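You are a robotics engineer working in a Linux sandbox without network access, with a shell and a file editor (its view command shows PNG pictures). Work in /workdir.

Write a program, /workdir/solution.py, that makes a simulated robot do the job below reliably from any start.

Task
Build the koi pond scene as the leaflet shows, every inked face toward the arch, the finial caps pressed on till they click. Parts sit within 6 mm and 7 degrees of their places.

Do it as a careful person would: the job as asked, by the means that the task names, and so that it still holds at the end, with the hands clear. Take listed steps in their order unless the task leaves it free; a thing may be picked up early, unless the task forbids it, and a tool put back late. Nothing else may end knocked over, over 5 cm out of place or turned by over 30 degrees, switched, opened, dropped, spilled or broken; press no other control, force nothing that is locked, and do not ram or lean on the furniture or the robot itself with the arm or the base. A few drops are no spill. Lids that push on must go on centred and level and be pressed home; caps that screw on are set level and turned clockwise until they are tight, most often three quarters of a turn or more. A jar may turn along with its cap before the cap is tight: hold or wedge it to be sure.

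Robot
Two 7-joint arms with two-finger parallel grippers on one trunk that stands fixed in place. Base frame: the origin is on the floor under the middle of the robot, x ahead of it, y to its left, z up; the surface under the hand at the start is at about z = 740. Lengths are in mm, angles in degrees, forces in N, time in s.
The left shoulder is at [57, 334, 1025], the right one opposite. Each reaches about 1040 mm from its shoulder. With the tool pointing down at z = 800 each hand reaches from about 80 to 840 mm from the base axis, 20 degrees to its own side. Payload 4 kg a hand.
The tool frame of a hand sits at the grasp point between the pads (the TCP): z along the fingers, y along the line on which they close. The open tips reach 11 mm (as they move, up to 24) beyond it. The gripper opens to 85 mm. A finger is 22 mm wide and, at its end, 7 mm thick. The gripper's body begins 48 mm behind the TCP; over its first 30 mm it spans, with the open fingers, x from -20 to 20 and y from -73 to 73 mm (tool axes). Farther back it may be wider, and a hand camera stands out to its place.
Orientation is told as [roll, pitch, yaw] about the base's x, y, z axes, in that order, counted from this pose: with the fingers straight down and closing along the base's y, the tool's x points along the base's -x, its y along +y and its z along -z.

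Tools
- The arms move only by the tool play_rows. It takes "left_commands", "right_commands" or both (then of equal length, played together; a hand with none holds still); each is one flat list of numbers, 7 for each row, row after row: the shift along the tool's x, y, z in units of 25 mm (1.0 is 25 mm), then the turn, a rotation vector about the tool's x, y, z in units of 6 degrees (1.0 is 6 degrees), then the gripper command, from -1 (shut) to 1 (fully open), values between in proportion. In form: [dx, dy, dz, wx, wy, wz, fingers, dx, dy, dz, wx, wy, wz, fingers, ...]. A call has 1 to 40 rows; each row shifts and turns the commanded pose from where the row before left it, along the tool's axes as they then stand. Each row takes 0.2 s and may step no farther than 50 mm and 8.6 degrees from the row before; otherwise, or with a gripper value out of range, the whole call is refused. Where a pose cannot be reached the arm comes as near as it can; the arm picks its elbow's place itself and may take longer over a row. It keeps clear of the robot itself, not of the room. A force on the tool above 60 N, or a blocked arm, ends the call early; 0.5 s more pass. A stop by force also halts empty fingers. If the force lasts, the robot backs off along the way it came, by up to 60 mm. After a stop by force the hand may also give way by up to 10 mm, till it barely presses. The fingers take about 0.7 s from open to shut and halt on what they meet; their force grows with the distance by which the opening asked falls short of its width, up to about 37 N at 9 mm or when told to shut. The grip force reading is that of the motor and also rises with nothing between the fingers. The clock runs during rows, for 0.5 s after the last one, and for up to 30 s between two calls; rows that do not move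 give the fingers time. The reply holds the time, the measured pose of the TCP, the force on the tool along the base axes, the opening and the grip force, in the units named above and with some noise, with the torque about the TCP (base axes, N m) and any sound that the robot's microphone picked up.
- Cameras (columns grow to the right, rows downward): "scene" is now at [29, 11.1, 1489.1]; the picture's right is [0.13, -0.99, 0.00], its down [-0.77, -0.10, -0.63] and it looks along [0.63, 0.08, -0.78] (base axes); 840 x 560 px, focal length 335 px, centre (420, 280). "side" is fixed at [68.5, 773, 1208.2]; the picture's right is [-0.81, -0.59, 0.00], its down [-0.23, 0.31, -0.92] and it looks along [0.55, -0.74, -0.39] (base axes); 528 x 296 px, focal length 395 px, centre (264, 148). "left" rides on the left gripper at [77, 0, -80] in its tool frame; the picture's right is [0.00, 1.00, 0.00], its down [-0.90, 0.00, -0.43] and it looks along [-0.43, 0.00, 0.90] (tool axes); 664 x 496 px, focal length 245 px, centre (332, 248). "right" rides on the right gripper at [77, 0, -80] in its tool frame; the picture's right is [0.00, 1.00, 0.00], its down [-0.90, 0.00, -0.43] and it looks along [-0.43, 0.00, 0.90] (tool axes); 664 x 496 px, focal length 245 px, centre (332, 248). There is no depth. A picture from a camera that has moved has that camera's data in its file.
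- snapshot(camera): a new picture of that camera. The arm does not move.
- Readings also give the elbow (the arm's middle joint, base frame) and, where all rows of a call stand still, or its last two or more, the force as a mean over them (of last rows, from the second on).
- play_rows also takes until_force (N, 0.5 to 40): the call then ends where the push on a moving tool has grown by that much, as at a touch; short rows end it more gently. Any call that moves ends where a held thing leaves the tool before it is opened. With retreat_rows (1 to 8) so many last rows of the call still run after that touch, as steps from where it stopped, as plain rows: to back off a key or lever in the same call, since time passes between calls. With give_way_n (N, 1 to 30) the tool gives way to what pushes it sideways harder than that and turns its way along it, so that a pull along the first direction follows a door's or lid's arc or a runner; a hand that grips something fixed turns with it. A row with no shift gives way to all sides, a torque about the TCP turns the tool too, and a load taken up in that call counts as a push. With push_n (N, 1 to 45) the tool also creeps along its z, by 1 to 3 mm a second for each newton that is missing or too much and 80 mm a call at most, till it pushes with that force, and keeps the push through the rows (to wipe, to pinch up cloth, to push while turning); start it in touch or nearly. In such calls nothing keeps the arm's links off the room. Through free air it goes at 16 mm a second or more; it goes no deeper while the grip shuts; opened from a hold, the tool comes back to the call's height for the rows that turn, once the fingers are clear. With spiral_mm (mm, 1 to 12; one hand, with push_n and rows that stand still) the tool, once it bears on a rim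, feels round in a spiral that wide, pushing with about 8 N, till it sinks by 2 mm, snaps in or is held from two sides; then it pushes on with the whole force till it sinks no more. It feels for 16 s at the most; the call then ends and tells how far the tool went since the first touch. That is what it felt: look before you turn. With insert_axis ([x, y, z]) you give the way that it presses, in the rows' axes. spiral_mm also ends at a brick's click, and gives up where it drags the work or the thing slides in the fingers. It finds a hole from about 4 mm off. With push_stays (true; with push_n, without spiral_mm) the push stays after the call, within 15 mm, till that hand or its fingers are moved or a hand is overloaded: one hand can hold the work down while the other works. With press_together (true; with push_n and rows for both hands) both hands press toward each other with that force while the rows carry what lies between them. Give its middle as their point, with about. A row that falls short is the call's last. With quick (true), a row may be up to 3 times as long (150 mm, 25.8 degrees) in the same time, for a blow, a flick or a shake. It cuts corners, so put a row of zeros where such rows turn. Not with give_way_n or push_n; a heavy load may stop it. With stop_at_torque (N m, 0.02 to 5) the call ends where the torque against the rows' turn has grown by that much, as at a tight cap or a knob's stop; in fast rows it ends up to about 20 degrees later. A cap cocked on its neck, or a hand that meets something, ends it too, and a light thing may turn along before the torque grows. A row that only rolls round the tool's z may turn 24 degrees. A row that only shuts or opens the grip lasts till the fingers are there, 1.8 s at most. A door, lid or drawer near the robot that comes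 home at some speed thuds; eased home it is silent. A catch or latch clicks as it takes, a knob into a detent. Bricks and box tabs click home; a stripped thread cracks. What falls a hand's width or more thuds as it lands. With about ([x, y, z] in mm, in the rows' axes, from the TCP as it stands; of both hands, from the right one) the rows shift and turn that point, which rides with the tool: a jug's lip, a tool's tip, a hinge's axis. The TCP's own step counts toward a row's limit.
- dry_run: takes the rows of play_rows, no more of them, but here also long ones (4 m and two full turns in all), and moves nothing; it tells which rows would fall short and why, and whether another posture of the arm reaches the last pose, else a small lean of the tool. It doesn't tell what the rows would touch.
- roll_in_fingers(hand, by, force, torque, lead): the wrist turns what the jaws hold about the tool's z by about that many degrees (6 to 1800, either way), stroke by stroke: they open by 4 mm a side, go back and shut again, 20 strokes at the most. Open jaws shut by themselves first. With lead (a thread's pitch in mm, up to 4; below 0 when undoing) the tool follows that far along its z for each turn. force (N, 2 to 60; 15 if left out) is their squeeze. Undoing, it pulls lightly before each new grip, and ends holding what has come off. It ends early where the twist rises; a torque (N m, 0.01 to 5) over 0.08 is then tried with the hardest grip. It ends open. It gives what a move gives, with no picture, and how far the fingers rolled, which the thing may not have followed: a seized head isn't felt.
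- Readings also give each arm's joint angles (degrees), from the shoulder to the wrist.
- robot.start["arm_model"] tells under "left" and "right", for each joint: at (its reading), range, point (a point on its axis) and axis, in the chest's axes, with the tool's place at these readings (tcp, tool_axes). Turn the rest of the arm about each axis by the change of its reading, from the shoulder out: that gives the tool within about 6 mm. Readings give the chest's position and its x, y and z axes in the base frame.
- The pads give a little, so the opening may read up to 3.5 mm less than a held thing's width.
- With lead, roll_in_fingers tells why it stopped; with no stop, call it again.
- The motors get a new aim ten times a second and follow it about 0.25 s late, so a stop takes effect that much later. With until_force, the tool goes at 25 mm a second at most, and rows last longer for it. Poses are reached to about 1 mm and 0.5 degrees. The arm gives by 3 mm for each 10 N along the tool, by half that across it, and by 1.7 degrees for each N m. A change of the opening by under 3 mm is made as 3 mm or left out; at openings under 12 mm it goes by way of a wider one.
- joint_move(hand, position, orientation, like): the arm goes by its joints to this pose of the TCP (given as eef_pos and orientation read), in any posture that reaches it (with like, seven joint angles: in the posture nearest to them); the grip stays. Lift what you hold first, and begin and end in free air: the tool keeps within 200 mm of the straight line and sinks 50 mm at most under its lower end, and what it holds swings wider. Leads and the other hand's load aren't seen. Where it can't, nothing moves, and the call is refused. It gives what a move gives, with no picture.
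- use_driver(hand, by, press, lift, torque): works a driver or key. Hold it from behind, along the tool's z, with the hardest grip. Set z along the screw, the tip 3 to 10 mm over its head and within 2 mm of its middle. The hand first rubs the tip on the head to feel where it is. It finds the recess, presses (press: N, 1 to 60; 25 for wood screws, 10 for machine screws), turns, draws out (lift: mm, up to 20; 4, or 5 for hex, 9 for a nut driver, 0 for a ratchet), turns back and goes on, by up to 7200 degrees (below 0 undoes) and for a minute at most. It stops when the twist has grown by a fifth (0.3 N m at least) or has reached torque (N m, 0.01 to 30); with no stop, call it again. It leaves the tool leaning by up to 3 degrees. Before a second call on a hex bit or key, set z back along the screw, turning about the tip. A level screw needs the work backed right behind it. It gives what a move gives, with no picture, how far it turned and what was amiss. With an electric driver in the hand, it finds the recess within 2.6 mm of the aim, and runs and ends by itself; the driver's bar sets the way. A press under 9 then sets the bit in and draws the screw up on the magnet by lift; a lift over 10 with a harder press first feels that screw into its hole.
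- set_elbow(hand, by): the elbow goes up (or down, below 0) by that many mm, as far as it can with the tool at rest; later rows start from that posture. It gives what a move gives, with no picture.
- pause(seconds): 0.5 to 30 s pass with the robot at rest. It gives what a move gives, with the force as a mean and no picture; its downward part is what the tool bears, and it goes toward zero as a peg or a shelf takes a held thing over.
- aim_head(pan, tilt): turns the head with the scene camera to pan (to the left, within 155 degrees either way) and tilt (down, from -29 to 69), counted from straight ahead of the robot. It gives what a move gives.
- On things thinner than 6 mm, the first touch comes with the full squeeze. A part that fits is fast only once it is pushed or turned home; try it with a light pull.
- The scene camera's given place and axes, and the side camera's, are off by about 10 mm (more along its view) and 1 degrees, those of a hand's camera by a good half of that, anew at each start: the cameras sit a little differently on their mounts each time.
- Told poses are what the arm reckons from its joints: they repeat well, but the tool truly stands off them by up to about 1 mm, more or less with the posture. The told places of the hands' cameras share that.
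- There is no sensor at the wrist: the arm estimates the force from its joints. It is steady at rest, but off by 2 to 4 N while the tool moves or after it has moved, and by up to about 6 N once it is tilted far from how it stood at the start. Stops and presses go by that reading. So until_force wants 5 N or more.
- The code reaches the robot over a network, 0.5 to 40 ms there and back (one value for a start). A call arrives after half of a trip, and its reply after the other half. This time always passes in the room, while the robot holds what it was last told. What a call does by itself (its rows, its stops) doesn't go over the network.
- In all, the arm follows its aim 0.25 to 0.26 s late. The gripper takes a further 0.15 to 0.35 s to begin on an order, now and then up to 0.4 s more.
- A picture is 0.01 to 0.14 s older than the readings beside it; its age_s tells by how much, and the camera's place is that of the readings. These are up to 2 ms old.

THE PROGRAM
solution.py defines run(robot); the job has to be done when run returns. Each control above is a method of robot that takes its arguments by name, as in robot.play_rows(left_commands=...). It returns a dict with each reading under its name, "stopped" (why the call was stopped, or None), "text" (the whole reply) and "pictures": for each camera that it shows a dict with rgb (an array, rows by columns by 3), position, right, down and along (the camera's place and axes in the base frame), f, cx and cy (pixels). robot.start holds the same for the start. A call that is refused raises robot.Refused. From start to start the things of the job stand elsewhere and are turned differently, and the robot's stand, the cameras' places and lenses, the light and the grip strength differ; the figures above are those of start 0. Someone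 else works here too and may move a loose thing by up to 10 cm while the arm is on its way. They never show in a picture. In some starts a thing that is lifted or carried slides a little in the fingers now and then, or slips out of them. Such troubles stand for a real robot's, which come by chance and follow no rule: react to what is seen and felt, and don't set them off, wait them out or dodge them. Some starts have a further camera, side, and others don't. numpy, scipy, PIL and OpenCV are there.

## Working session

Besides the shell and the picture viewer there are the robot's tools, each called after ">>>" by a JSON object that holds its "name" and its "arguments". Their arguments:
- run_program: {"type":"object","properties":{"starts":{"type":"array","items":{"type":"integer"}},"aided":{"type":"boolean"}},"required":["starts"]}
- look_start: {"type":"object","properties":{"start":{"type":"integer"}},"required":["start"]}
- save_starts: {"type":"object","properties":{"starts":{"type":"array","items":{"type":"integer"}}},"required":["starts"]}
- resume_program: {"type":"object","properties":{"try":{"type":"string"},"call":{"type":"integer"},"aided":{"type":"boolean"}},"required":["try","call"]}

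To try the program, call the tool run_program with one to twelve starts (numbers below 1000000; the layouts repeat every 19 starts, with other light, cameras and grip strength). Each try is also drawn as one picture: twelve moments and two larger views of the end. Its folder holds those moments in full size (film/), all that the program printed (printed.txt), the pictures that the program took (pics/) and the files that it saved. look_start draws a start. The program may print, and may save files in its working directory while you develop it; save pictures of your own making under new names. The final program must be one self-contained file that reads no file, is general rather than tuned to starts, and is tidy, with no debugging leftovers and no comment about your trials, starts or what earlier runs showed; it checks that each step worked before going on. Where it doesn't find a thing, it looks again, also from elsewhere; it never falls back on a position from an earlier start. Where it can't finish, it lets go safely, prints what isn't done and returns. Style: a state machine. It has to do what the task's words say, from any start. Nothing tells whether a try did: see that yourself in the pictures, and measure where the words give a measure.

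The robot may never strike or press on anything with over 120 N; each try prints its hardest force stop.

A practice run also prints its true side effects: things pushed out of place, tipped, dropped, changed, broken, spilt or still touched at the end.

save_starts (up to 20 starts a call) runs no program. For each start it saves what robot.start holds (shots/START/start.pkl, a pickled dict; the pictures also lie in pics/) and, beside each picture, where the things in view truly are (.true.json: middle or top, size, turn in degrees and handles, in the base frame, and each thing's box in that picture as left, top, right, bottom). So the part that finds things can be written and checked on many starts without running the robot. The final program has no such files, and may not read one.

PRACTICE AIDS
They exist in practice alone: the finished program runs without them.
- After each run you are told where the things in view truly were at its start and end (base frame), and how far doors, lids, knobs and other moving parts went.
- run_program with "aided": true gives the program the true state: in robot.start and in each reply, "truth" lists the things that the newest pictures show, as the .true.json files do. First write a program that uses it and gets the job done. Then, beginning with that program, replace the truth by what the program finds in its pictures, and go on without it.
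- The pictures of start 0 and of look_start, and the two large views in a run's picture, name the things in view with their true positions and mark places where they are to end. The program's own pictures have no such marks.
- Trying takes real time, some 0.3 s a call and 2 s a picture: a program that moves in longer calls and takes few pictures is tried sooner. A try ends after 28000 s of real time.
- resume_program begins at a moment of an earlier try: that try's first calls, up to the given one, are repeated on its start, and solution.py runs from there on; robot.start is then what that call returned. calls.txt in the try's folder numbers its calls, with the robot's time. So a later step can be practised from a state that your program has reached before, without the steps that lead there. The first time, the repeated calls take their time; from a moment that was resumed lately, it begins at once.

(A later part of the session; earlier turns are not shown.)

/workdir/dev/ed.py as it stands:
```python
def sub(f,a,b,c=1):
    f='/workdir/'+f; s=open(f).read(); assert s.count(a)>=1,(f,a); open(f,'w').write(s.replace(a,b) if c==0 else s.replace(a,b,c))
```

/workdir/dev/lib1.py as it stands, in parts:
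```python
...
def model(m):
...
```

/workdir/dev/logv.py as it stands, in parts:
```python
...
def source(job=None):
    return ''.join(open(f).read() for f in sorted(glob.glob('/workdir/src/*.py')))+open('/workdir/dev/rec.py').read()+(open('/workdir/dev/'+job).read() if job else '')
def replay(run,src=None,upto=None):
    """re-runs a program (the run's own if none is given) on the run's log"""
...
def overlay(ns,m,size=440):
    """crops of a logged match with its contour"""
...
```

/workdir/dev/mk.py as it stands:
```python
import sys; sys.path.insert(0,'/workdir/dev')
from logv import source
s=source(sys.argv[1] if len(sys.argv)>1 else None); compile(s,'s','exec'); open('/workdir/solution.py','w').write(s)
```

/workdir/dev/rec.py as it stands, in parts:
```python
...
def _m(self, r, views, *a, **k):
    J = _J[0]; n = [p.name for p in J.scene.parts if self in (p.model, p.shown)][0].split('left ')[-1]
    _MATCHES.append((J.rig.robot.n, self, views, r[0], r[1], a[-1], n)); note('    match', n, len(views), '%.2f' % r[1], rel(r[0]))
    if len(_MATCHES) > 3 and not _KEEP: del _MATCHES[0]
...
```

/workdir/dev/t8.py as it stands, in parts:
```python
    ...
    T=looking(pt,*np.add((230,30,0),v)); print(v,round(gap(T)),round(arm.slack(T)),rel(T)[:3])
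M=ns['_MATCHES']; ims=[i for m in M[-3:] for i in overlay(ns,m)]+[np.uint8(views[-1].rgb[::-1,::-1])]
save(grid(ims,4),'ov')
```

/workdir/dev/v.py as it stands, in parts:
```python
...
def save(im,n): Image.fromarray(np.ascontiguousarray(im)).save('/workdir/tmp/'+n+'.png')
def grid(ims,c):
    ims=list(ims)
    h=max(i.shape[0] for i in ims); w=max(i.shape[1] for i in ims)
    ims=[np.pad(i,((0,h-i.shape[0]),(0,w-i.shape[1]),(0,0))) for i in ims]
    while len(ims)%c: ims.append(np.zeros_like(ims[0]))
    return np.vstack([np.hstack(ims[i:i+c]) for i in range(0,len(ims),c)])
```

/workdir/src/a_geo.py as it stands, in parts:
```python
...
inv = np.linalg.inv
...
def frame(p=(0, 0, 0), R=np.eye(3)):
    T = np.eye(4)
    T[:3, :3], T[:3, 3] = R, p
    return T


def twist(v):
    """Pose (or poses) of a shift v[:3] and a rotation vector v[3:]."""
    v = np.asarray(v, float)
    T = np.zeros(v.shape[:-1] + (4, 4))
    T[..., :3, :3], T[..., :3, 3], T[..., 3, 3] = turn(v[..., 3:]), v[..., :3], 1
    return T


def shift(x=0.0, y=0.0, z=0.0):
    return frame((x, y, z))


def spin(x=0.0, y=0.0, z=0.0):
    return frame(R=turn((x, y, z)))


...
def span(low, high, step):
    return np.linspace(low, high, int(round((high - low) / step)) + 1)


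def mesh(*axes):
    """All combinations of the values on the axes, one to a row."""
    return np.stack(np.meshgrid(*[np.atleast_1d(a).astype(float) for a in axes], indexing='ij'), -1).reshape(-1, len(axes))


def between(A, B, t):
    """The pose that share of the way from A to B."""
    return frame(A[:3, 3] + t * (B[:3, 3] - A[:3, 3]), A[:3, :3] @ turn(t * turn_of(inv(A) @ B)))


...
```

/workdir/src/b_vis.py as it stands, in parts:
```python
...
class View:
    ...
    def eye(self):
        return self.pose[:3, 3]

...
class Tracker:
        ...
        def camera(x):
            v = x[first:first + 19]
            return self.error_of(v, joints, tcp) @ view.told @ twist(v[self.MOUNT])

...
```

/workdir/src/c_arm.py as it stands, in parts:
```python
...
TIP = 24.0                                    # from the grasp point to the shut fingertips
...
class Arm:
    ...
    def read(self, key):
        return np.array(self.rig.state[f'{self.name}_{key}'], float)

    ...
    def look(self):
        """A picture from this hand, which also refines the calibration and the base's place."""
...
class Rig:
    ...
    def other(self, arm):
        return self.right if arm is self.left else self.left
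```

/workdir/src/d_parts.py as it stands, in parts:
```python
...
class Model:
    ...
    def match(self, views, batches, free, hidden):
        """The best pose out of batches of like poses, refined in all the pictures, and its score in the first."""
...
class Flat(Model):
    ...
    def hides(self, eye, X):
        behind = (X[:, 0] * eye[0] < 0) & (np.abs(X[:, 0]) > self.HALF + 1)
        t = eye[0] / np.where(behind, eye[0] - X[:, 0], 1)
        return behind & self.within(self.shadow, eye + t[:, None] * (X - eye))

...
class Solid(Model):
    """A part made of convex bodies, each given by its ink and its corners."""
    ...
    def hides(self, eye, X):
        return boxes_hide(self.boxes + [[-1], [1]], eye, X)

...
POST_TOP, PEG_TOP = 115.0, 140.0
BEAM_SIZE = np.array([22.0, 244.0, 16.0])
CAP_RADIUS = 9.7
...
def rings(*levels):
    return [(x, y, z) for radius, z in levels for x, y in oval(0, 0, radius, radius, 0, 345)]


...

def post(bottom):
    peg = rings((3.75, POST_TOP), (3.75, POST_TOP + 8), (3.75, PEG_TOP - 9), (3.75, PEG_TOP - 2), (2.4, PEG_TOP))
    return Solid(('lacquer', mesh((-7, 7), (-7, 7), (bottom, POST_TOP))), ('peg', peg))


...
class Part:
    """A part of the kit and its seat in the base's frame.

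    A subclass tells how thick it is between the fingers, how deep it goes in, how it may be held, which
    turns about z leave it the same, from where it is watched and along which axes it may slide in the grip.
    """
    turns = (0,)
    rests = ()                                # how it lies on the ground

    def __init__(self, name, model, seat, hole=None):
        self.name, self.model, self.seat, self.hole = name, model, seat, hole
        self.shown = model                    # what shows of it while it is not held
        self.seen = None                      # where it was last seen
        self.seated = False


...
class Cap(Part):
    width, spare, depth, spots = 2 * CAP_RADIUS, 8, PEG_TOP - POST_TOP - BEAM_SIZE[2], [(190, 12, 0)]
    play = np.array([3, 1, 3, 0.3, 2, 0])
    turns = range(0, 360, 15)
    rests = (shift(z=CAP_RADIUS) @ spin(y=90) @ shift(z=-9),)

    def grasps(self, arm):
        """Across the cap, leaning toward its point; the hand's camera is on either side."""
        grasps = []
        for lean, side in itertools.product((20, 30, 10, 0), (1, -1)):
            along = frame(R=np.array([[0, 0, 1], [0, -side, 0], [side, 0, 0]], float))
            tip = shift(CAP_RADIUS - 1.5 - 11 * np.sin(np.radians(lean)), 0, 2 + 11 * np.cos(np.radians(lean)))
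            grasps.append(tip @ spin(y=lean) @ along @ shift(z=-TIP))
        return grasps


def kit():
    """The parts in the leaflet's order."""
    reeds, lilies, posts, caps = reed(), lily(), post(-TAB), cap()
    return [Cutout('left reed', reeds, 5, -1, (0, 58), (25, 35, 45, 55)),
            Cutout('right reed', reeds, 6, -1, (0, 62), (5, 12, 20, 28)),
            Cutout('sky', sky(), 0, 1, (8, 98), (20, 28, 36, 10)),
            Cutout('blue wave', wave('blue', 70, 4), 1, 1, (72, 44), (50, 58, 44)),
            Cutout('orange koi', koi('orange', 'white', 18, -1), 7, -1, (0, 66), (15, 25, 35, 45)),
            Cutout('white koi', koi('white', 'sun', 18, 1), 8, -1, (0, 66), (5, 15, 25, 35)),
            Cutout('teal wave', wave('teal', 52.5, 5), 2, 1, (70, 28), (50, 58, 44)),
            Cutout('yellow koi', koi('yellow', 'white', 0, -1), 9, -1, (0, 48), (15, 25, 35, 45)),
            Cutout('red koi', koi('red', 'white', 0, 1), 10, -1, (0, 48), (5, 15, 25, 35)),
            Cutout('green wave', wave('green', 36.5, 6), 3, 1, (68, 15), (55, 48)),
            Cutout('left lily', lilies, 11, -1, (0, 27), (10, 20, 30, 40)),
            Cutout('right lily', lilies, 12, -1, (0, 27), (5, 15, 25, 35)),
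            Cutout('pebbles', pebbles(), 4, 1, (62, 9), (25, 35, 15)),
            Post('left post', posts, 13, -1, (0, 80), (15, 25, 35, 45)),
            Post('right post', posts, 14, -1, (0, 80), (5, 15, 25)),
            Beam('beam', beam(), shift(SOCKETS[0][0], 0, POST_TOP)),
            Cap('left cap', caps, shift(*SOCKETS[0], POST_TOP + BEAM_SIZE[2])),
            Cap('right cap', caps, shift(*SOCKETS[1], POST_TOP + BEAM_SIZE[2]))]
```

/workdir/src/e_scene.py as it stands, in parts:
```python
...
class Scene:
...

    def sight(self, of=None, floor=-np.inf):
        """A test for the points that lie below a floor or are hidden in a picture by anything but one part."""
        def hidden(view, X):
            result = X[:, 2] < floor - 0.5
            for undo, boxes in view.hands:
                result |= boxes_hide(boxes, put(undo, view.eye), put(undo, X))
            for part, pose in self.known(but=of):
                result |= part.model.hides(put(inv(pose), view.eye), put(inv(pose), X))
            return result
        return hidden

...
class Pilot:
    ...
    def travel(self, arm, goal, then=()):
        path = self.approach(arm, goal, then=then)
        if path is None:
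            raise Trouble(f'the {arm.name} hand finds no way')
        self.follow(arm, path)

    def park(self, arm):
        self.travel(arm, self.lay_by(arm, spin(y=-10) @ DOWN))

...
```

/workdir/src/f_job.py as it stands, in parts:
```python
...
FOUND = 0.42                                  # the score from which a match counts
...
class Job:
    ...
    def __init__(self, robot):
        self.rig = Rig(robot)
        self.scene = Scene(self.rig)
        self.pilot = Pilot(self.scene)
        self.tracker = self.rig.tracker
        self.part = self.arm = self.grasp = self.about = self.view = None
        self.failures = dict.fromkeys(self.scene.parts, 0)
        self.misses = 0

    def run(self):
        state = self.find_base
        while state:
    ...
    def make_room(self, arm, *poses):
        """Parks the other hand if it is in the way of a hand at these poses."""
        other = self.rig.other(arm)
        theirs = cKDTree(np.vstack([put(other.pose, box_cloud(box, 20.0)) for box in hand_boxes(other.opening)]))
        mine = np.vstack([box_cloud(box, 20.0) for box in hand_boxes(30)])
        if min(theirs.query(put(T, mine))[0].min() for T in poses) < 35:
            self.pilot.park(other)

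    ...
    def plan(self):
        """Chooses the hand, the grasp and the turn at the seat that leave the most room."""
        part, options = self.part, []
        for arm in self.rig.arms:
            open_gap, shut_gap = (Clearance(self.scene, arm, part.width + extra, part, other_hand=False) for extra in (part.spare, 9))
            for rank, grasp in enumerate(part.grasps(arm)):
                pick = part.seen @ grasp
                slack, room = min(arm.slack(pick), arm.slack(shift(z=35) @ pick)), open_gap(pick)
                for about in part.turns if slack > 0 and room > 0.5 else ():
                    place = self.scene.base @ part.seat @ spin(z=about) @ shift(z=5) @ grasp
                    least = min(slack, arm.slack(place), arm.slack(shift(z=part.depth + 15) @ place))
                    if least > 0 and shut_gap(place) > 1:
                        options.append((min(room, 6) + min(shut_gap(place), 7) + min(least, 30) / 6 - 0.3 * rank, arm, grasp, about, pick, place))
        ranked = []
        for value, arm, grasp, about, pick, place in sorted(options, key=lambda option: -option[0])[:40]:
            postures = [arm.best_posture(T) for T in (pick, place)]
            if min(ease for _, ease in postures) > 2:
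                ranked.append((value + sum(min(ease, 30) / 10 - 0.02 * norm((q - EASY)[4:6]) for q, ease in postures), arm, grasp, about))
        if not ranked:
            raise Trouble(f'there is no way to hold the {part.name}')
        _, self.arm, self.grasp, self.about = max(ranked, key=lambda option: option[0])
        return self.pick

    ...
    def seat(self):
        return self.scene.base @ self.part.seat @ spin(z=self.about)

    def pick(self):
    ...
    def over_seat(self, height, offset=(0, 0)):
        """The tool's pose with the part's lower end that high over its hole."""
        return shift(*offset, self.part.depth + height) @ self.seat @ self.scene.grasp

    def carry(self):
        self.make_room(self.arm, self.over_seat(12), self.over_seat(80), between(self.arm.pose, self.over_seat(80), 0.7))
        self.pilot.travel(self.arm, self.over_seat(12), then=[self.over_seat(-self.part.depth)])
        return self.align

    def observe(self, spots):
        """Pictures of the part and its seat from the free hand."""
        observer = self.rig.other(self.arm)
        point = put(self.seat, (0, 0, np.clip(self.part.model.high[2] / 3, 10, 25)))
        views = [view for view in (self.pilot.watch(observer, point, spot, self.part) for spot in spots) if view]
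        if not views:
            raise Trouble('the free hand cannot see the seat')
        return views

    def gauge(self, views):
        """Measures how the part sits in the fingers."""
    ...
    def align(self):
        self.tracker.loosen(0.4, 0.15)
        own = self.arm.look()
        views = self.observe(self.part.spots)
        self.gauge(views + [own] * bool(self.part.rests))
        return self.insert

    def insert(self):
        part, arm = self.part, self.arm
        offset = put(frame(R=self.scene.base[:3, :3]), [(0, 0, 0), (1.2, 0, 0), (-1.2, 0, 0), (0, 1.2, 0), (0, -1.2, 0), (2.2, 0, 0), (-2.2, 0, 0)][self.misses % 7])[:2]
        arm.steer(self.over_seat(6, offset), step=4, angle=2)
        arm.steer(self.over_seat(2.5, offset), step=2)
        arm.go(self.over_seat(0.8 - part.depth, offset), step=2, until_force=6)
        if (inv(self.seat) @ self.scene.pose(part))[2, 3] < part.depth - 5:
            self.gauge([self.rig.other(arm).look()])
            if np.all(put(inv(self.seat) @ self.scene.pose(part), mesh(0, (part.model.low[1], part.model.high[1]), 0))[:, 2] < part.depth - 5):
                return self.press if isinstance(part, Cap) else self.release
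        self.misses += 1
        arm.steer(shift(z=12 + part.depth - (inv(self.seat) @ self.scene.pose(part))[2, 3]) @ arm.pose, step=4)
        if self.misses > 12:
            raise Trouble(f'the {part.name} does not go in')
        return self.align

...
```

```bash
cd /workdir && cat runs/011_start0/notes.txt | cut -c1-220
```

```text
  88    0.0 ALIGN left post [ 0.41  0.25 25.03  0.22 -0.27  0.03] real 118
  90  102.2   look right #1 55 84 [615.2  100.1  768.19   0.03] err [0.17 0.58 0.22] q [ 29  60 -42  47  28  69  33]
  94  106.2   look left #2 224 272 [615.14 100.19 768.13  -0.05] err [1.08 0.06 1.06] q [-43  29 -78 132  74  35 107]
  94  106.2     match post 1 0.51 [-75.72  99.58  21.98  -0.04  -0.28   0.12]
  94  106.2     match post 1 0.51 [-75.72  99.58  21.95  -0.04  -0.28   0.12]
  94  106.2   gauge slide [ 0.01  0.17 -3.54 -0.28 -0.   -0.  ] at [ 0.28  0.58 21.95 -0.04 -0.28  0.12]
  94  106.2 INSERT left post [ 0.28  0.58 21.95 -0.04 -0.28  0.12] real 127
  97  110.3     play_rows right {'until_force': 6} None [] F [-0.3, -0.7, 1.3] op 13.9 z 875.5 q [ 29  62 -41  48  28  67  33]
  99  111.3   look left #3 217 258 [615.15 100.18 768.12  -0.03] err [1.07 0.07 1.08] q [-43  29 -78 132  74  35 107]
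  99  111.3     match post 1 0.49 [-76.17  99.51   3.48   0.09   0.2    0.03]
  99  111.3     match post 1 0.48 [-76.17  99.5    3.71   0.08   0.2    0.03]
  99  111.3   gauge slide [ 0.02  0.36 -0.78 -0.05 -0.   -0.  ] at [-0.17  0.5   3.71  0.08  0.2   0.03]
  99  111.3 RELEASE left post [-0.17  0.5   3.71  0.08  0.2   0.03] real 138
 100  112.8     grip right 23.0 22.8 0.1
 101  114.1 LOCATE right post  real 143
 108  123.5   look right #4 176 183 [615.3  100.19 768.12   0.  ] err [-0.01  0.47  0.18] q [ -5  45 -53  81  54  60 121]
 108  123.5     match post 1 0.81 [  84.81 -228.03   -3.      0.      0.     -0.05]
 108  123.5   plan right about 0 grasp [  0.    -2.09 103.91] [ 0.    0.09 -1.  ] [-0.    1.    0.09]
 108  123.5 PICK right post  real 154
 113  131.1     play_rows right {'until_force': 12} None [] F [-0.2, -0.1, 0.4] op 31.7 z 868.8 q [  3  63 -40  44  31  79  61]
 114  132.6     grip right 0 13.9 36.9
 115  133.9 CARRY right post [ 162.46 -130.45   18.91    0.01   -0.05   -0.03] real 168
 120  140.9 ALIGN right post [ 0.11 -0.65 25.24 -0.08 -0.   -0.04] real 181
 122  141.9   look right #5 248 254 [615.29  99.97 768.13  -0.01] err [0.23 0.73 0.07] q [ 12  49 -41  72  28  67  38]
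 126  145.7   look left #6 236 283 [615.49 100.01 768.19  -0.02] err [ 0.62 -1.3   1.33] q [ 22  41 -52 114  84  61  56]
 126  145.7     match post 1 0.59 [-75.78 -98.76  26.28   0.2   -0.01  -0.03]
 126  145.7   gauge slide [0.15 0.25 0.74 0.15 0.   0.  ] at [ 0.22  0.24 26.28  0.2  -0.01 -0.03]
 126  145.7 INSERT right post [ 0.22  0.24 26.28  0.2  -0.01 -0.03] real 188
 129  149.7     play_rows right {'until_force': 6} None [] F [0.9, -0.6, 1.3] op 13.9 z 872.2 q [ 12  50 -40  74  30  64  37]
 131  150.7   look left #7 224 271 [615.53 100.   768.17  -0.03] err [ 0.61 -1.31  1.33] q [ 22  41 -52 114  84  61  56]
 131  150.7     match post 1 0.51 [-75.67 -99.28   3.87  -0.12  -0.01  -0.03]
 131  150.7     match post 1 0.52 [-75.66 -99.27   4.87  -0.11  -0.01  -0.03]
 131  150.7   gauge slide [0.28 0.47 4.73 0.24 0.   0.  ] at [ 0.34 -0.27  4.87 -0.11 -0.01 -0.03]
 131  150.7 RELEASE right post [ 0.34 -0.27  4.87 -0.11 -0.01 -0.03] real 197
 132  152.4     grip right 23.0 22.8 0.1
 133  153.7 SEARCH beam  real 202
 143  166.9   look right #8 172 201 [615.34  99.82 768.24  -0.02] err [0.35 0.69 0.16] q [  4  41 -67  88  38  77 104]
 143  166.9     match beam 1 0.56 [-151.92    0.32  -20.      0.      0.     -1.18]
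 143  166.9     match beam 1 0.39 [ 176.61 -151.6   -20.      0.      0.     -1.36]
 143  166.9     match cap 1 0.09 [-341.84 -170.67  -10.3    47.02   80.81  -47.02]
 143  166.9     match cap 1 0.13 [-197.97  145.24  -10.3   -69.43   69.19   69.43]
 143  166.9     match cap 1 0.86 [-171.74 -332.82  -10.3   -80.84   61.     80.84]
 143  166.9     match cap 1 0.16 [-166.73  289.96  -10.3    58.3    75.63  -58.3 ]
 143  166.9     match cap 1 0.95 [-120.91 -299.97  -10.3    36.43   84.55  -36.43]
 143  166.9     match cap 1 0.22 [ -97.31 -308.87  -10.3    43.99   81.99  -43.99]
 143  166.9     match cap 1 0.13 [ -77.39 -146.12  -10.3    78.09   63.13  -78.09]
 143  166.9     match cap 1 0.20 [-41.62 294.21 -10.3   69.24  69.31 -69.24]
 143  166.9     match cap 1 0.06 [ 31.6  425.03 -10.3   58.4   75.58 -58.4 ]
 143  166.9     match cap 1 0.30 [  95.46 -105.24  -10.3   126.9     0.83 -126.9 ]
 143  166.9     match cap 1 0.09 [-341.84 -170.67  -10.3    47.02   80.81  -47.02]
 143  166.9     match cap 1 0.13 [-197.97  145.24  -10.3   -69.43   69.19   69.43]
 143  166.9     match cap 1 0.86 [-171.74 -332.82  -10.3   -80.84   61.     80.84]
 143  166.9     match cap 1 0.16 [-166.73  289.96  -10.3    58.3    75.63  -58.3 ]
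 143  166.9     match cap 1 0.16 [ -91.87 -327.79  -10.3   -69.29   69.27   69.29]
 143  166.9     match cap 1 0.13 [ -77.39 -146.12  -10.3    78.09   63.13  -78.09]
 143  166.9     match cap 1 0.20 [-41.62 294.21 -10.3   69.24  69.31 -69.24]
 143  166.9     match cap 1 0.06 [ 31.6  425.03 -10.3   58.4   75.58 -58.4 ]
 143  166.9     match cap 1 0.30 [  95.46 -105.24  -10.3   126.9     0.83 -126.9 ]
 143  166.9 LOCATE beam  real 221
 147  171.8   look right #9 251 263 [615.26  99.77 768.26  -0.01] err [0.26 0.47 0.26] q [ 26  48 -56  83  52  71  89]
 147  171.8     match beam 1 0.61 [-146.73    0.2   -20.02    0.      0.     -0.13]
 147  171.8   plan right about 0 grasp [ 0.   -4.17 28.05] [ 0.    0.17 -0.98] [-0.    0.98  0.17]
 147  171.8 PICK beam  real 228
 151  176.5   look right #10 192 214 [615.17  99.85 768.27  -0.01] err [0.57 0.33 0.35] q [ 21  52 -41  79  32  53  24]
 151  176.5     match beam 1 0.87 [-147.04    0.04  -20.03    0.      0.     -0.06]
 151  176.5     match beam 2 0.87 [-147.      0.03  -20.03    0.      0.     -0.07]
 153  179.5     play_rows right {'until_force': 12} None [] F [-1.1, 0.3, -0.3] op 37.0 z 776.7 q [ 22  57 -38  82  34  45  23]
 154  181.0     grip right 0 22.1 37.1
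 155  182.5 CARRY beam [ -70.06   -0.02 -111.67    0.13   -0.07    0.11] real 242
 159  187.7 ALIGN beam [ 0.42 -0.68 37.1   0.23 -0.08  0.03] real 248
 161  188.7   look right #11 174 188 [615.39  99.64 768.28  -0.01] err [0.39 0.39 0.34] q [ 20  52 -45  56  28  74  35]
 165  192.0   look left #12 239 264 [615.49  99.62 768.21   0.  ] err [ 1.1  -0.12  1.45] q [ -62   33 -101  136   84   27  117]
 169  196.4   look left #13 216 257 [615.38  99.76 768.14   0.01] err [ 0.48 -0.84  1.49] q [ 40  44 -48  95  70  97  37]
 169  196.4     match beam 3 0.60 [-75.73  -0.53 153.11   0.16  -0.18   0.06]
 169  196.4   gauge slide [ 0.2  -0.04  0.19 -0.08  0.    0.05] at [ 0.27 -0.53 38.11  0.16 -0.18  0.06]
 169  196.4 INSERT beam [ 0.27 -0.53 38.11  0.16 -0.18  0.06] real 267
 172  201.7     play_rows right {'until_force': 6} None [] F [0.1, -0.1, 0.3] op 22.1 z 911.6 q [ 20  54 -43  60  29  70  34]
 174  202.7   look left #14 209 257 [615.39  99.8  768.12   0.01] err [ 0.49 -0.84  1.52] q [ 40  44 -48  95  70  97  37]
 174  202.7     match beam 1 0.48 [-75.13   2.48 115.67  -0.24  -0.18  -0.15]
 174  202.7     match beam 1 0.48 [-75.21   2.33 115.7   -0.23  -0.18  -0.12]
 174  202.7   gauge slide [ 0.81  1.67 -0.1  -0.17 -0.   -0.13] at [ 0.79  2.33  0.7  -0.23 -0.18 -0.12]
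 174  202.7 RELEASE beam [ 0.79  2.33  0.7  -0.23 -0.18 -0.12] real 280
 175  204.5     grip right 31.0 30.7 0.0
 176  206.0 LOCATE left cap  real 285
 184  216.8   look right #15 38 51 [615.36  99.83 768.16   0.  ] err [ 0.25  0.48 -0.09] q [-20  44 -58 112  59  49 110]
 184  216.8     match cap 1 0.80 [-121.5  -300.09  -10.22   34.66   85.07  -34.66]
 184  216.8   plan right about 0 grasp [-15.8   0.   13. ] [1. 0. 0.] [0. 0. 1.]
 184  216.8 PICK left cap  real 298
 186  216.8     no route right [-112.2  -309.18   65.58] slack 208
 189  230.6     joint_move right {} None [] F [0.3, -0.3, -0.2] op 85.1 z 1058.5 q [-44   8 -44  98   6  76 -46]
 193  234.6   look right #16 42 49 [615.43  99.92 768.1    0.01] err [0.37 0.42 0.19] q [ -6  40 -32 100  27  48 -84]
 193  234.6     match cap 1 0.90 [-121.55 -300.01  -10.16   35.62   84.79  -35.62]
 193  234.6     match cap 2 0.90 [-121.92 -300.    -10.13   34.5    85.12  -34.5 ]
 195  237.7     play_rows right {'until_force': 12} None [] F [0.5, -0.8, 0.5] op 27.1 z 773.2 q [ -3  46 -28 103  32  40 -87]
 196  239.7     grip right 0 19.5 36.9
 197  241.0 CARRY left cap [ -46.77 -396.95 -119.92   34.42   85.21  -34.51] real 333
 203  253.0 ALIGN left cap [-0.53 -0.69 20.68  0.03  0.01  0.05] real 357
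 205  254.0   look right #17 0 9 [615.43  99.92 768.1    0.01] err [ 0.19 -0.1  -0.52] q [  70   66   -6   82  108   86 -148]
 209  257.7   look left #18 119 151 [615.21  99.84 768.11   0.07] err [1.28 1.62 0.87] q [ -77   77 -127  129   69   65  162]
 209  257.7     match cap 2 0.52 [-71.06  98.72 152.02   0.13 -17.1   -0.  ]
 209  257.7   gauge slide [  5.19   0.23   0.08   0.09 -17.21   0.01] at [  4.94  -0.28  21.02   0.13 -17.1   -0.  ]
 209  257.7 INSERT left cap [  4.94  -0.28  21.02   0.13 -17.1   -0.  ] real 368
 212  262.8     play_rows right {'until_force': 6} stopped in row 6 (right hand): the force on the tool changed by as much as was asked; the  [] F [0.6, -2.0, 1.2] op 19.5 z 928.1 q [  65   58  -14   83   99   74 -136]
 213  263.9 ALIGN left cap [ 0.32  0.34 21.35  0.06 -0.2  -0.08] real 382
 215  264.9   look right #19 56 76 [615.16  99.53 768.1    0.12] err [-0.01  0.27 -0.37] q [  65   56  -14   83   99   74 -135]
 217  264.9     no route left [-208.08  -33.08  163.45] slack 225
 219  264.9     no route left [-204.58  -29.58  189.23] slack 221
 221  264.9     no route left [-149.44  -28.21  166.24] slack 152
 223  264.9     no route left [-169.39  260.76  163.45] slack 98
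 225  264.9     no route left [-208.08  -33.08  163.45] slack 225
 230  280.7     joint_move left {} None [] F [-1.2, 0.5, -1.1] op 85.1 z 1057.8 q [ -3  12 -34 139  94  70  34]
 232  280.7     no route left [-208.08  -33.08  163.45] slack 225
 232  280.7 RECOVER left cap the free hand cannot see the seat [ 0.43  0.91 21.04  0.04 -0.23 -0.11] real 432
```

View /workdir/runs/011_start0/film.png

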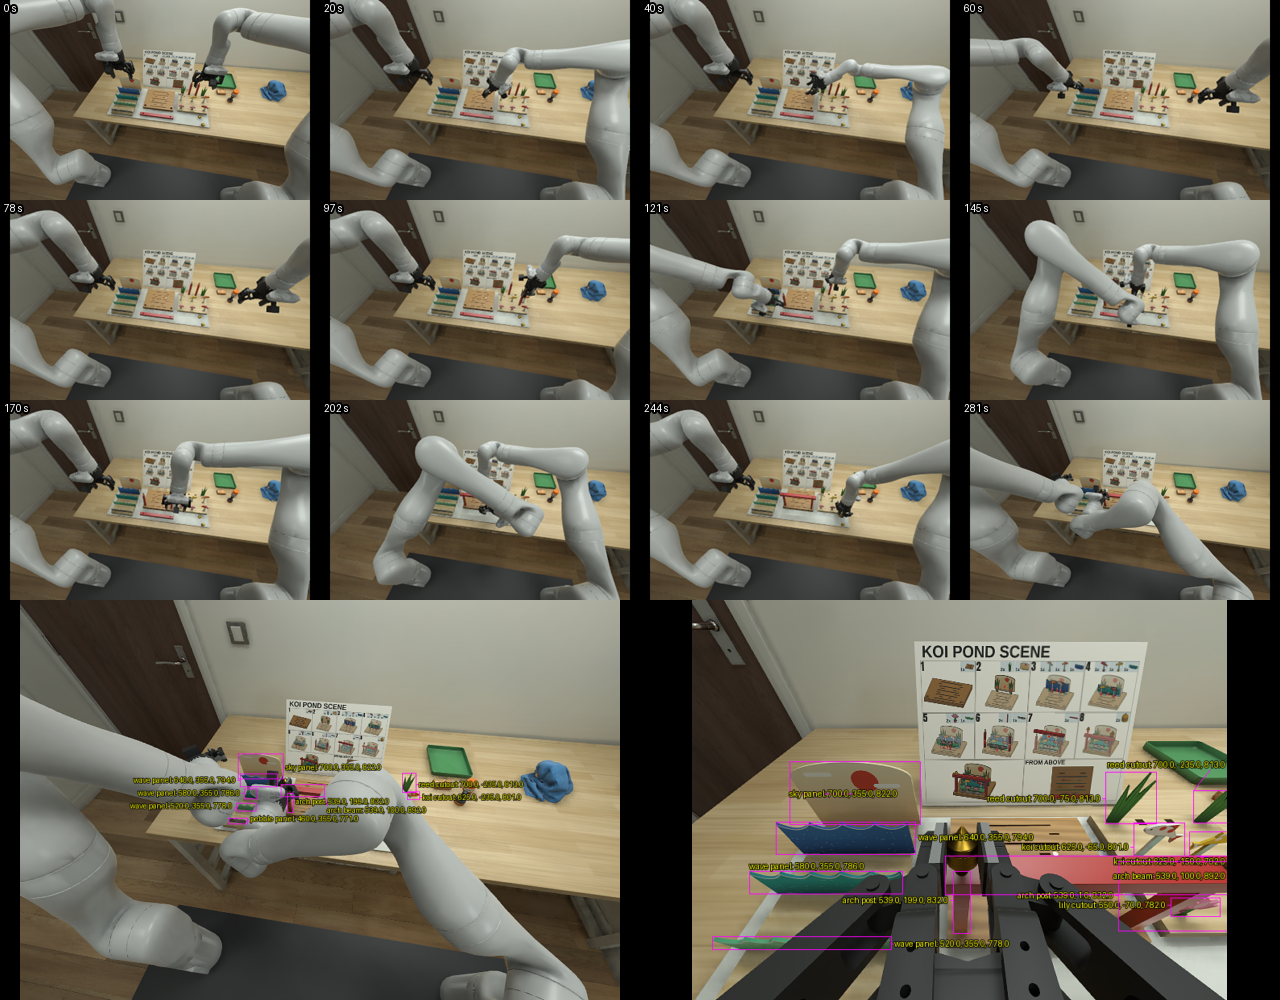

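```bash
cd /workdir/dev && cat > ov.py <<'E'
import sys; from logv import *; from v import *
run=sys.argv[1]; sel=sys.argv[2] if len(sys.argv)>2 else '-6:'
ns,views,job=replay(run)
M=ns['_MATCHES']; ms=eval('M[%s]'%sel) if ':' in sel else [m for m in M if m[0] in eval(sel+',')]
ims=[i for m in ms for i in overlay(ns,m)]
save(grid(ims,min(4,len(ims))),'ov')
E
python ov.py '011*' 3,13,14,15,16,18
```

```text
the free hand cannot see the seat
```

View /workdir/tmp/ov.png

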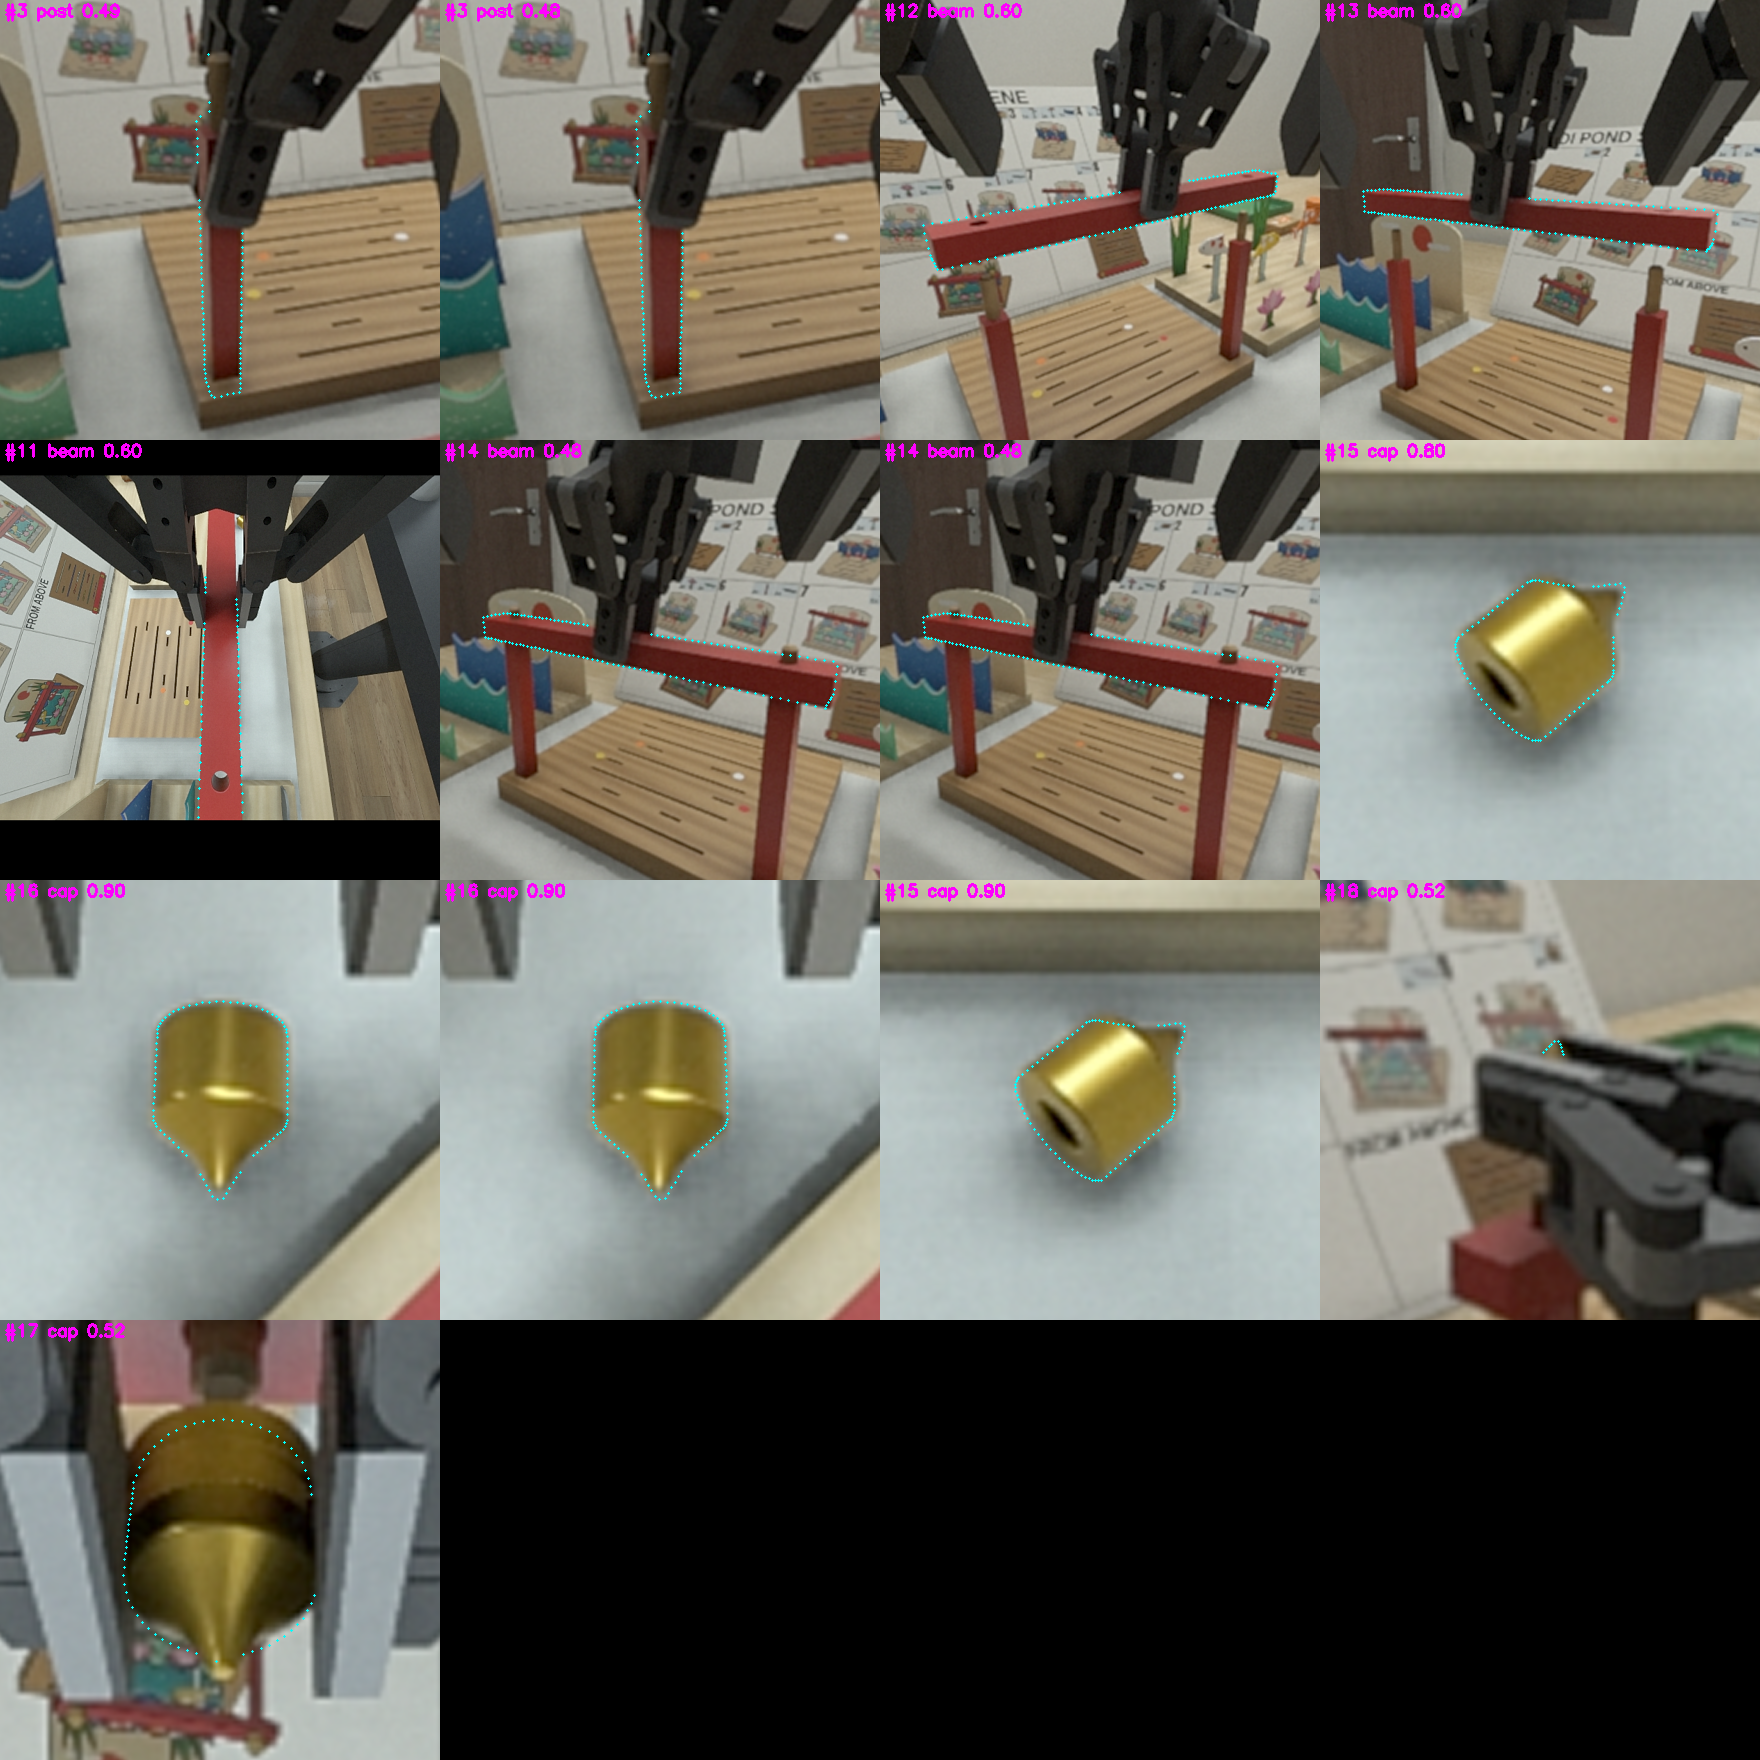

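```bash
cd /workdir && PYTHONPATH=dev python - <<'E'
from ed import sub
f='src/d_parts.py'
sub(f,'''def post(bottom):
    peg = rings((3.75, POST_TOP), (3.75, POST_TOP + 8), (3.75, PEG_TOP - 9), (3.75, PEG_TOP - 2), (2.4, PEG_TOP))
    return Solid(('lacquer', mesh((-7, 7), (-7, 7), (bottom, POST_TOP))), ('peg', peg))''','''def peg(bottom, top):
    return 'peg', rings(*[(3.75, z) for z in span(bottom, top - 2, 7)], (2.4, top))


def post(bottom):
    return Solid(('lacquer', mesh((-7, 7), (-7, 7), (bottom, POST_TOP))), peg(POST_TOP, PEG_TOP))''')
sub(f,'''    turns = (0,)
''','''    turns, hover = (0,), 12
''')
sub(f,'''PEG_TOP - POST_TOP - BEAM_SIZE[2], [(190, 12, 0)]''','''PEG_TOP - POST_TOP - BEAM_SIZE[2], []''')
sub(f,'''    turns = range(0, 360, 15)
''','''    turns, hover = range(-105, 106, 15), 22
    stub = Solid(peg(0, depth))
''')
s=open('/workdir/'+f).read(); i=s.index('        """Across the cap, leaning'); j=s.index('def kit():')
s=s[:i]+'''        """Across the cap, leaning toward its point, which faces the hand's camera."""
        along = frame(R=np.array([[0, 0, 1], [0, -1, 0], [1, 0, 0]], float))
        return [shift(CAP_RADIUS - 1.5 - 11 * np.sin(np.radians(lean)), 0, 2 + 11 * np.cos(np.radians(lean))) @ spin(y=lean) @ along @ shift(z=-TIP)
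                for lean in (20, 28, 12, 4)]


'''+s[j:]
open('/workdir/'+f,'w').write(s)
f='src/f_job.py'
sub(f,'''min(least, 30) / 6 - 0.3 * rank, arm''','''min(least, 30) / 6 - 0.3 * rank - abs(about + 75 * arm.side) / 25, arm''')
sub(f,'''        return self.scene.base @ self.part.seat @ spin(z=self.about)
''','''        return self.scene.base @ self.part.seat @ self.amiss @ spin(z=self.about)
''')
sub(f,'''        self.misses = 0

''','''        self.misses = 0
        self.amiss = np.eye(4)                # how far the seat was seen off its place

''')
sub(f,'''        self.make_room(self.arm, self.over_seat(12), self.over_seat(80), between(self.arm.pose, self.over_seat(80), 0.7))
        self.pilot.travel(self.arm, self.over_seat(12), then''','''        self.amiss = np.eye(4)
        if not self.part.spots:
            self.pilot.park(self.rig.other(self.arm))
        self.make_room(self.arm, self.over_seat(12), self.over_seat(80), between(self.arm.pose, self.over_seat(80), 0.7))
        self.pilot.travel(self.arm, self.over_seat(self.part.hover), then''')
sub(f,'''        if not views:
''','''        if spots and not views:
''')
sub(f,'''        self.gauge(views + [own] * bool(self.part.rests))
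        return self.insert
''','''        self.gauge(views + [own] * bool(self.part.rests))
        if isinstance(self.part, Cap):
            place = self.scene.base @ self.part.seat
            pose, score = Cap.stub.match([own], [place @ twist(mesh(span(-6, 6, 1), span(-6, 6, 1), 0, 0, 0, 0))], np.array([3, 3, 0, 0, 0, 0]), self.scene.sight(ignore=self.scene.parts[13:16]))
            if score > FOUND:
                self.amiss = inv(place) @ pose
        return self.insert
''')
sub(f,'''            self.gauge([self.rig.other(arm).look()])
''','''            if not isinstance(part, (Post, Cap)):
                self.gauge([self.rig.other(arm).look()])
''')
sub(f,'shift(z=12 + part.depth - ','shift(z=part.hover + part.depth - ')
f='src/e_scene.py'
sub(f,'def sight(self, of=None, floor=-np.inf):','def sight(self, of=None, floor=-np.inf, ignore=()):')
sub(f,'''                result |= part.model.hides(''','''                if part not in ignore:
                    result |= part.model.hides(''')
sub('dev/rec.py',"n = [p.name for p in J.scene.parts if self in (p.model, p.shown)][0]","n = ([p.name for p in J.scene.parts if self in (p.model, p.shown)] + ['peg'])[0]")
E
cat > dev/j2.py <<'E'
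RESUME = ('011*', 176)
def setup(job):
    for p in job.scene.parts[:13]: job.failures[p] = 9
def main(job): job.find_base = lambda: job.choose; job.run()
E
python dev/mk.py j2.py; ls runs/011_start0; sed -n '85,92p;170,180p' runs/011_start0/calls.txt; wc -l runs/011_start0/calls.txt
```

```text
calls.txt
ck101.pkl
ck115.pkl
ck120.pkl
ck126.pkl
ck133.pkl
ck155.pkl
ck159.pkl
ck169.pkl
ck176.pkl
ck197.pkl
ck203.pkl
ck209.pkl
ck213.pkl
ck88.pkl
ck94.pkl
film
film.png
log.pkl
notes.txt
pics
printed.txt
solution.py
85 94.9 s play_rows
86 96.6 s play_rows
87 99.7 s play_rows
88 101.2 s play_rows
89 102.2 s pause
90 102.3 s snapshot
91 102.7 s dry_run
92 105.2 s play_rows
170 197.5 s play_rows
171 198.4 s play_rows
172 201.7 s play_rows
173 202.7 s pause
174 202.7 s snapshot
175 204.5 s play_rows
176 206.0 s play_rows
177 207.0 s dry_run
178 208.5 s play_rows
179 211.1 s play_rows
180 212.4 s play_rows
232 runs/011_start0/calls.txt
```

>>> {"name": "resume_program", "arguments": {"try": "011_start0", "call": 176}}

```text
start 0: the program ran to its end; ended at 254 s after 29 calls; force stops 0; side effects: pond finial1 is still touched; picture: runs/012_start0/film.png
truly, at the start (base frame, mm): sky panel middle [700.0, 355.0, 822.0], turned -90.0 degrees; reed cutout middle [700.0, -75.0, 813.0], turned -90.0 degrees; reed cutout middle [700.0, -235.0, 813.0], turned -90.0 degrees; wave panel middle [640.0, 355.0, 794.0], turned -90.0 degrees; koi cutout middle [625.0, -235.0, 801.0], turned -90.0 degrees; koi cutout middle [625.0, -65.0, 801.0], turned -90.0 degrees; wave panel middle [580.0, 355.0, 786.0], turned -90.0 degrees; koi cutout middle [625.0, -150.0, 792.0], turned -90.0 degrees; koi cutout middle [550.0, -235.0, 792.0], turned -90.0 degrees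; wave panel middle [520.0, 355.0, 778.0], turned -90.0 degrees; lily cutout middle [550.0, -70.0, 782.0], turned -90.0 degrees; lily cutout middle [550.0, -150.0, 782.0], turned -90.0 degrees; pebble panel middle [460.0, 355.0, 771.0], turned -90.0 degrees; arch post middle [700.0, -128.0, 829.0], turned -90.0 degrees; arch post middle [700.0, -182.0, 829.0], turned -90.0 degrees; arch beam middle [468.0, 100.0, 757.0], turned -90.0 degrees
truly, at the end (base frame, mm): sky panel middle [700.0, 355.0, 822.0], turned -90.0 degrees; reed cutout middle [700.0, -75.0, 813.0], turned -90.0 degrees; reed cutout middle [700.0, -235.0, 813.0], turned -90.0 degrees; wave panel middle [640.0, 355.0, 794.0], turned -90.0 degrees; koi cutout middle [625.0, -235.0, 801.0], turned -90.0 degrees; koi cutout middle [625.0, -65.0, 801.0], turned -90.0 degrees; wave panel middle [580.0, 355.0, 786.0], turned -90.0 degrees; koi cutout middle [625.0, -150.0, 792.0], turned -90.0 degrees; koi cutout middle [550.0, -235.0, 792.0], turned -90.0 degrees; wave panel middle [520.0, 355.0, 778.0], turned -90.0 degrees; lily cutout middle [550.0, -70.0, 782.0], turned -90.0 degrees; lily cutout middle [550.0, -150.0, 782.0], turned -90.0 degrees; pebble panel middle [460.0, 355.0, 771.0], turned -90.0 degrees; arch post middle [539.0, 1.0, 832.0], turned -90.0 degrees; arch post middle [539.0, 199.0, 832.0], turned -90.0 degrees; arch beam middle [539.0, 100.0, 892.0], turned -90.0 degrees
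the left cap is not seen in the fingers
```

```bash
cd /workdir && cat runs/012_start0/notes.txt | cut -c1-260
```

```text
 176    0.0 LOCATE left cap  real 135
 184  217.9   look right #1 42 53 [615.37  99.88 768.15   0.02] err [ 0.23  0.38 -0.07] q [-20  44 -58 112  59  49 110]
 184  217.9     match cap 1 0.78 [-121.69 -300.08  -10.21   34.3    85.18  -34.3 ]
 184  217.9   plan right about 0 grasp [-16.51   0.    14.65] [ 1.    0.   -0.07] [0.07 0.   1.  ]
 184  217.9 PICK left cap  real 151
 186  217.9     no route right [-111.13 -310.23   66.3 ] slack 220
 189  231.1     joint_move right {} None [] F [0.0, 0.0, -0.4] op 85.1 z 1058.3 q [-43  10 -43  96   4  79 -44]
 193  235.2   look right #2 71 75 [615.43 100.01 768.1    0.01] err [0.52 0.41 0.22] q [ -9  41 -33  98  23  50 -78]
 193  235.2     match cap 1 0.90 [-121.47 -299.84  -10.16   36.19   84.62  -36.19]
 193  235.2     match cap 2 0.91 [-121.7  -299.62  -10.39   36.06   84.66  -36.06]
 195  238.2     play_rows right {'until_force': 12} None [] F [-0.8, 0.2, 1.0] op 27.1 z 774.8 q [ -5  46 -28 101  26  42 -82]
 196  240.2     grip right 0 19.5 37.0
 197  241.6 CARRY left cap [ -45.97 -398.31 -118.68   36.24   84.33  -36.34] real 189
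 203  253.3 ALIGN left cap [-0.29  0.63 30.59 -0.36 -0.31 -0.22] real 209
 205  254.3   look right #3 0 10 [615.43 100.01 768.1    0.01] err [ 0.14 -0.02 -0.55] q [  73   62   -2   83  102   79 -145]
 205  254.3     match cap 1 0.34 [-77.56  99.79 159.85  -0.65  -3.07  -0.22]
 205  254.3     match cap 1 0.37 [-67.55  99.54 143.53  -0.52  20.42  -0.25]
 205  254.3 RECOVER left cap the left cap is not seen in the fingers [-0.39  0.64 30.69 -0.35 -0.31 -0.22] real 211
```

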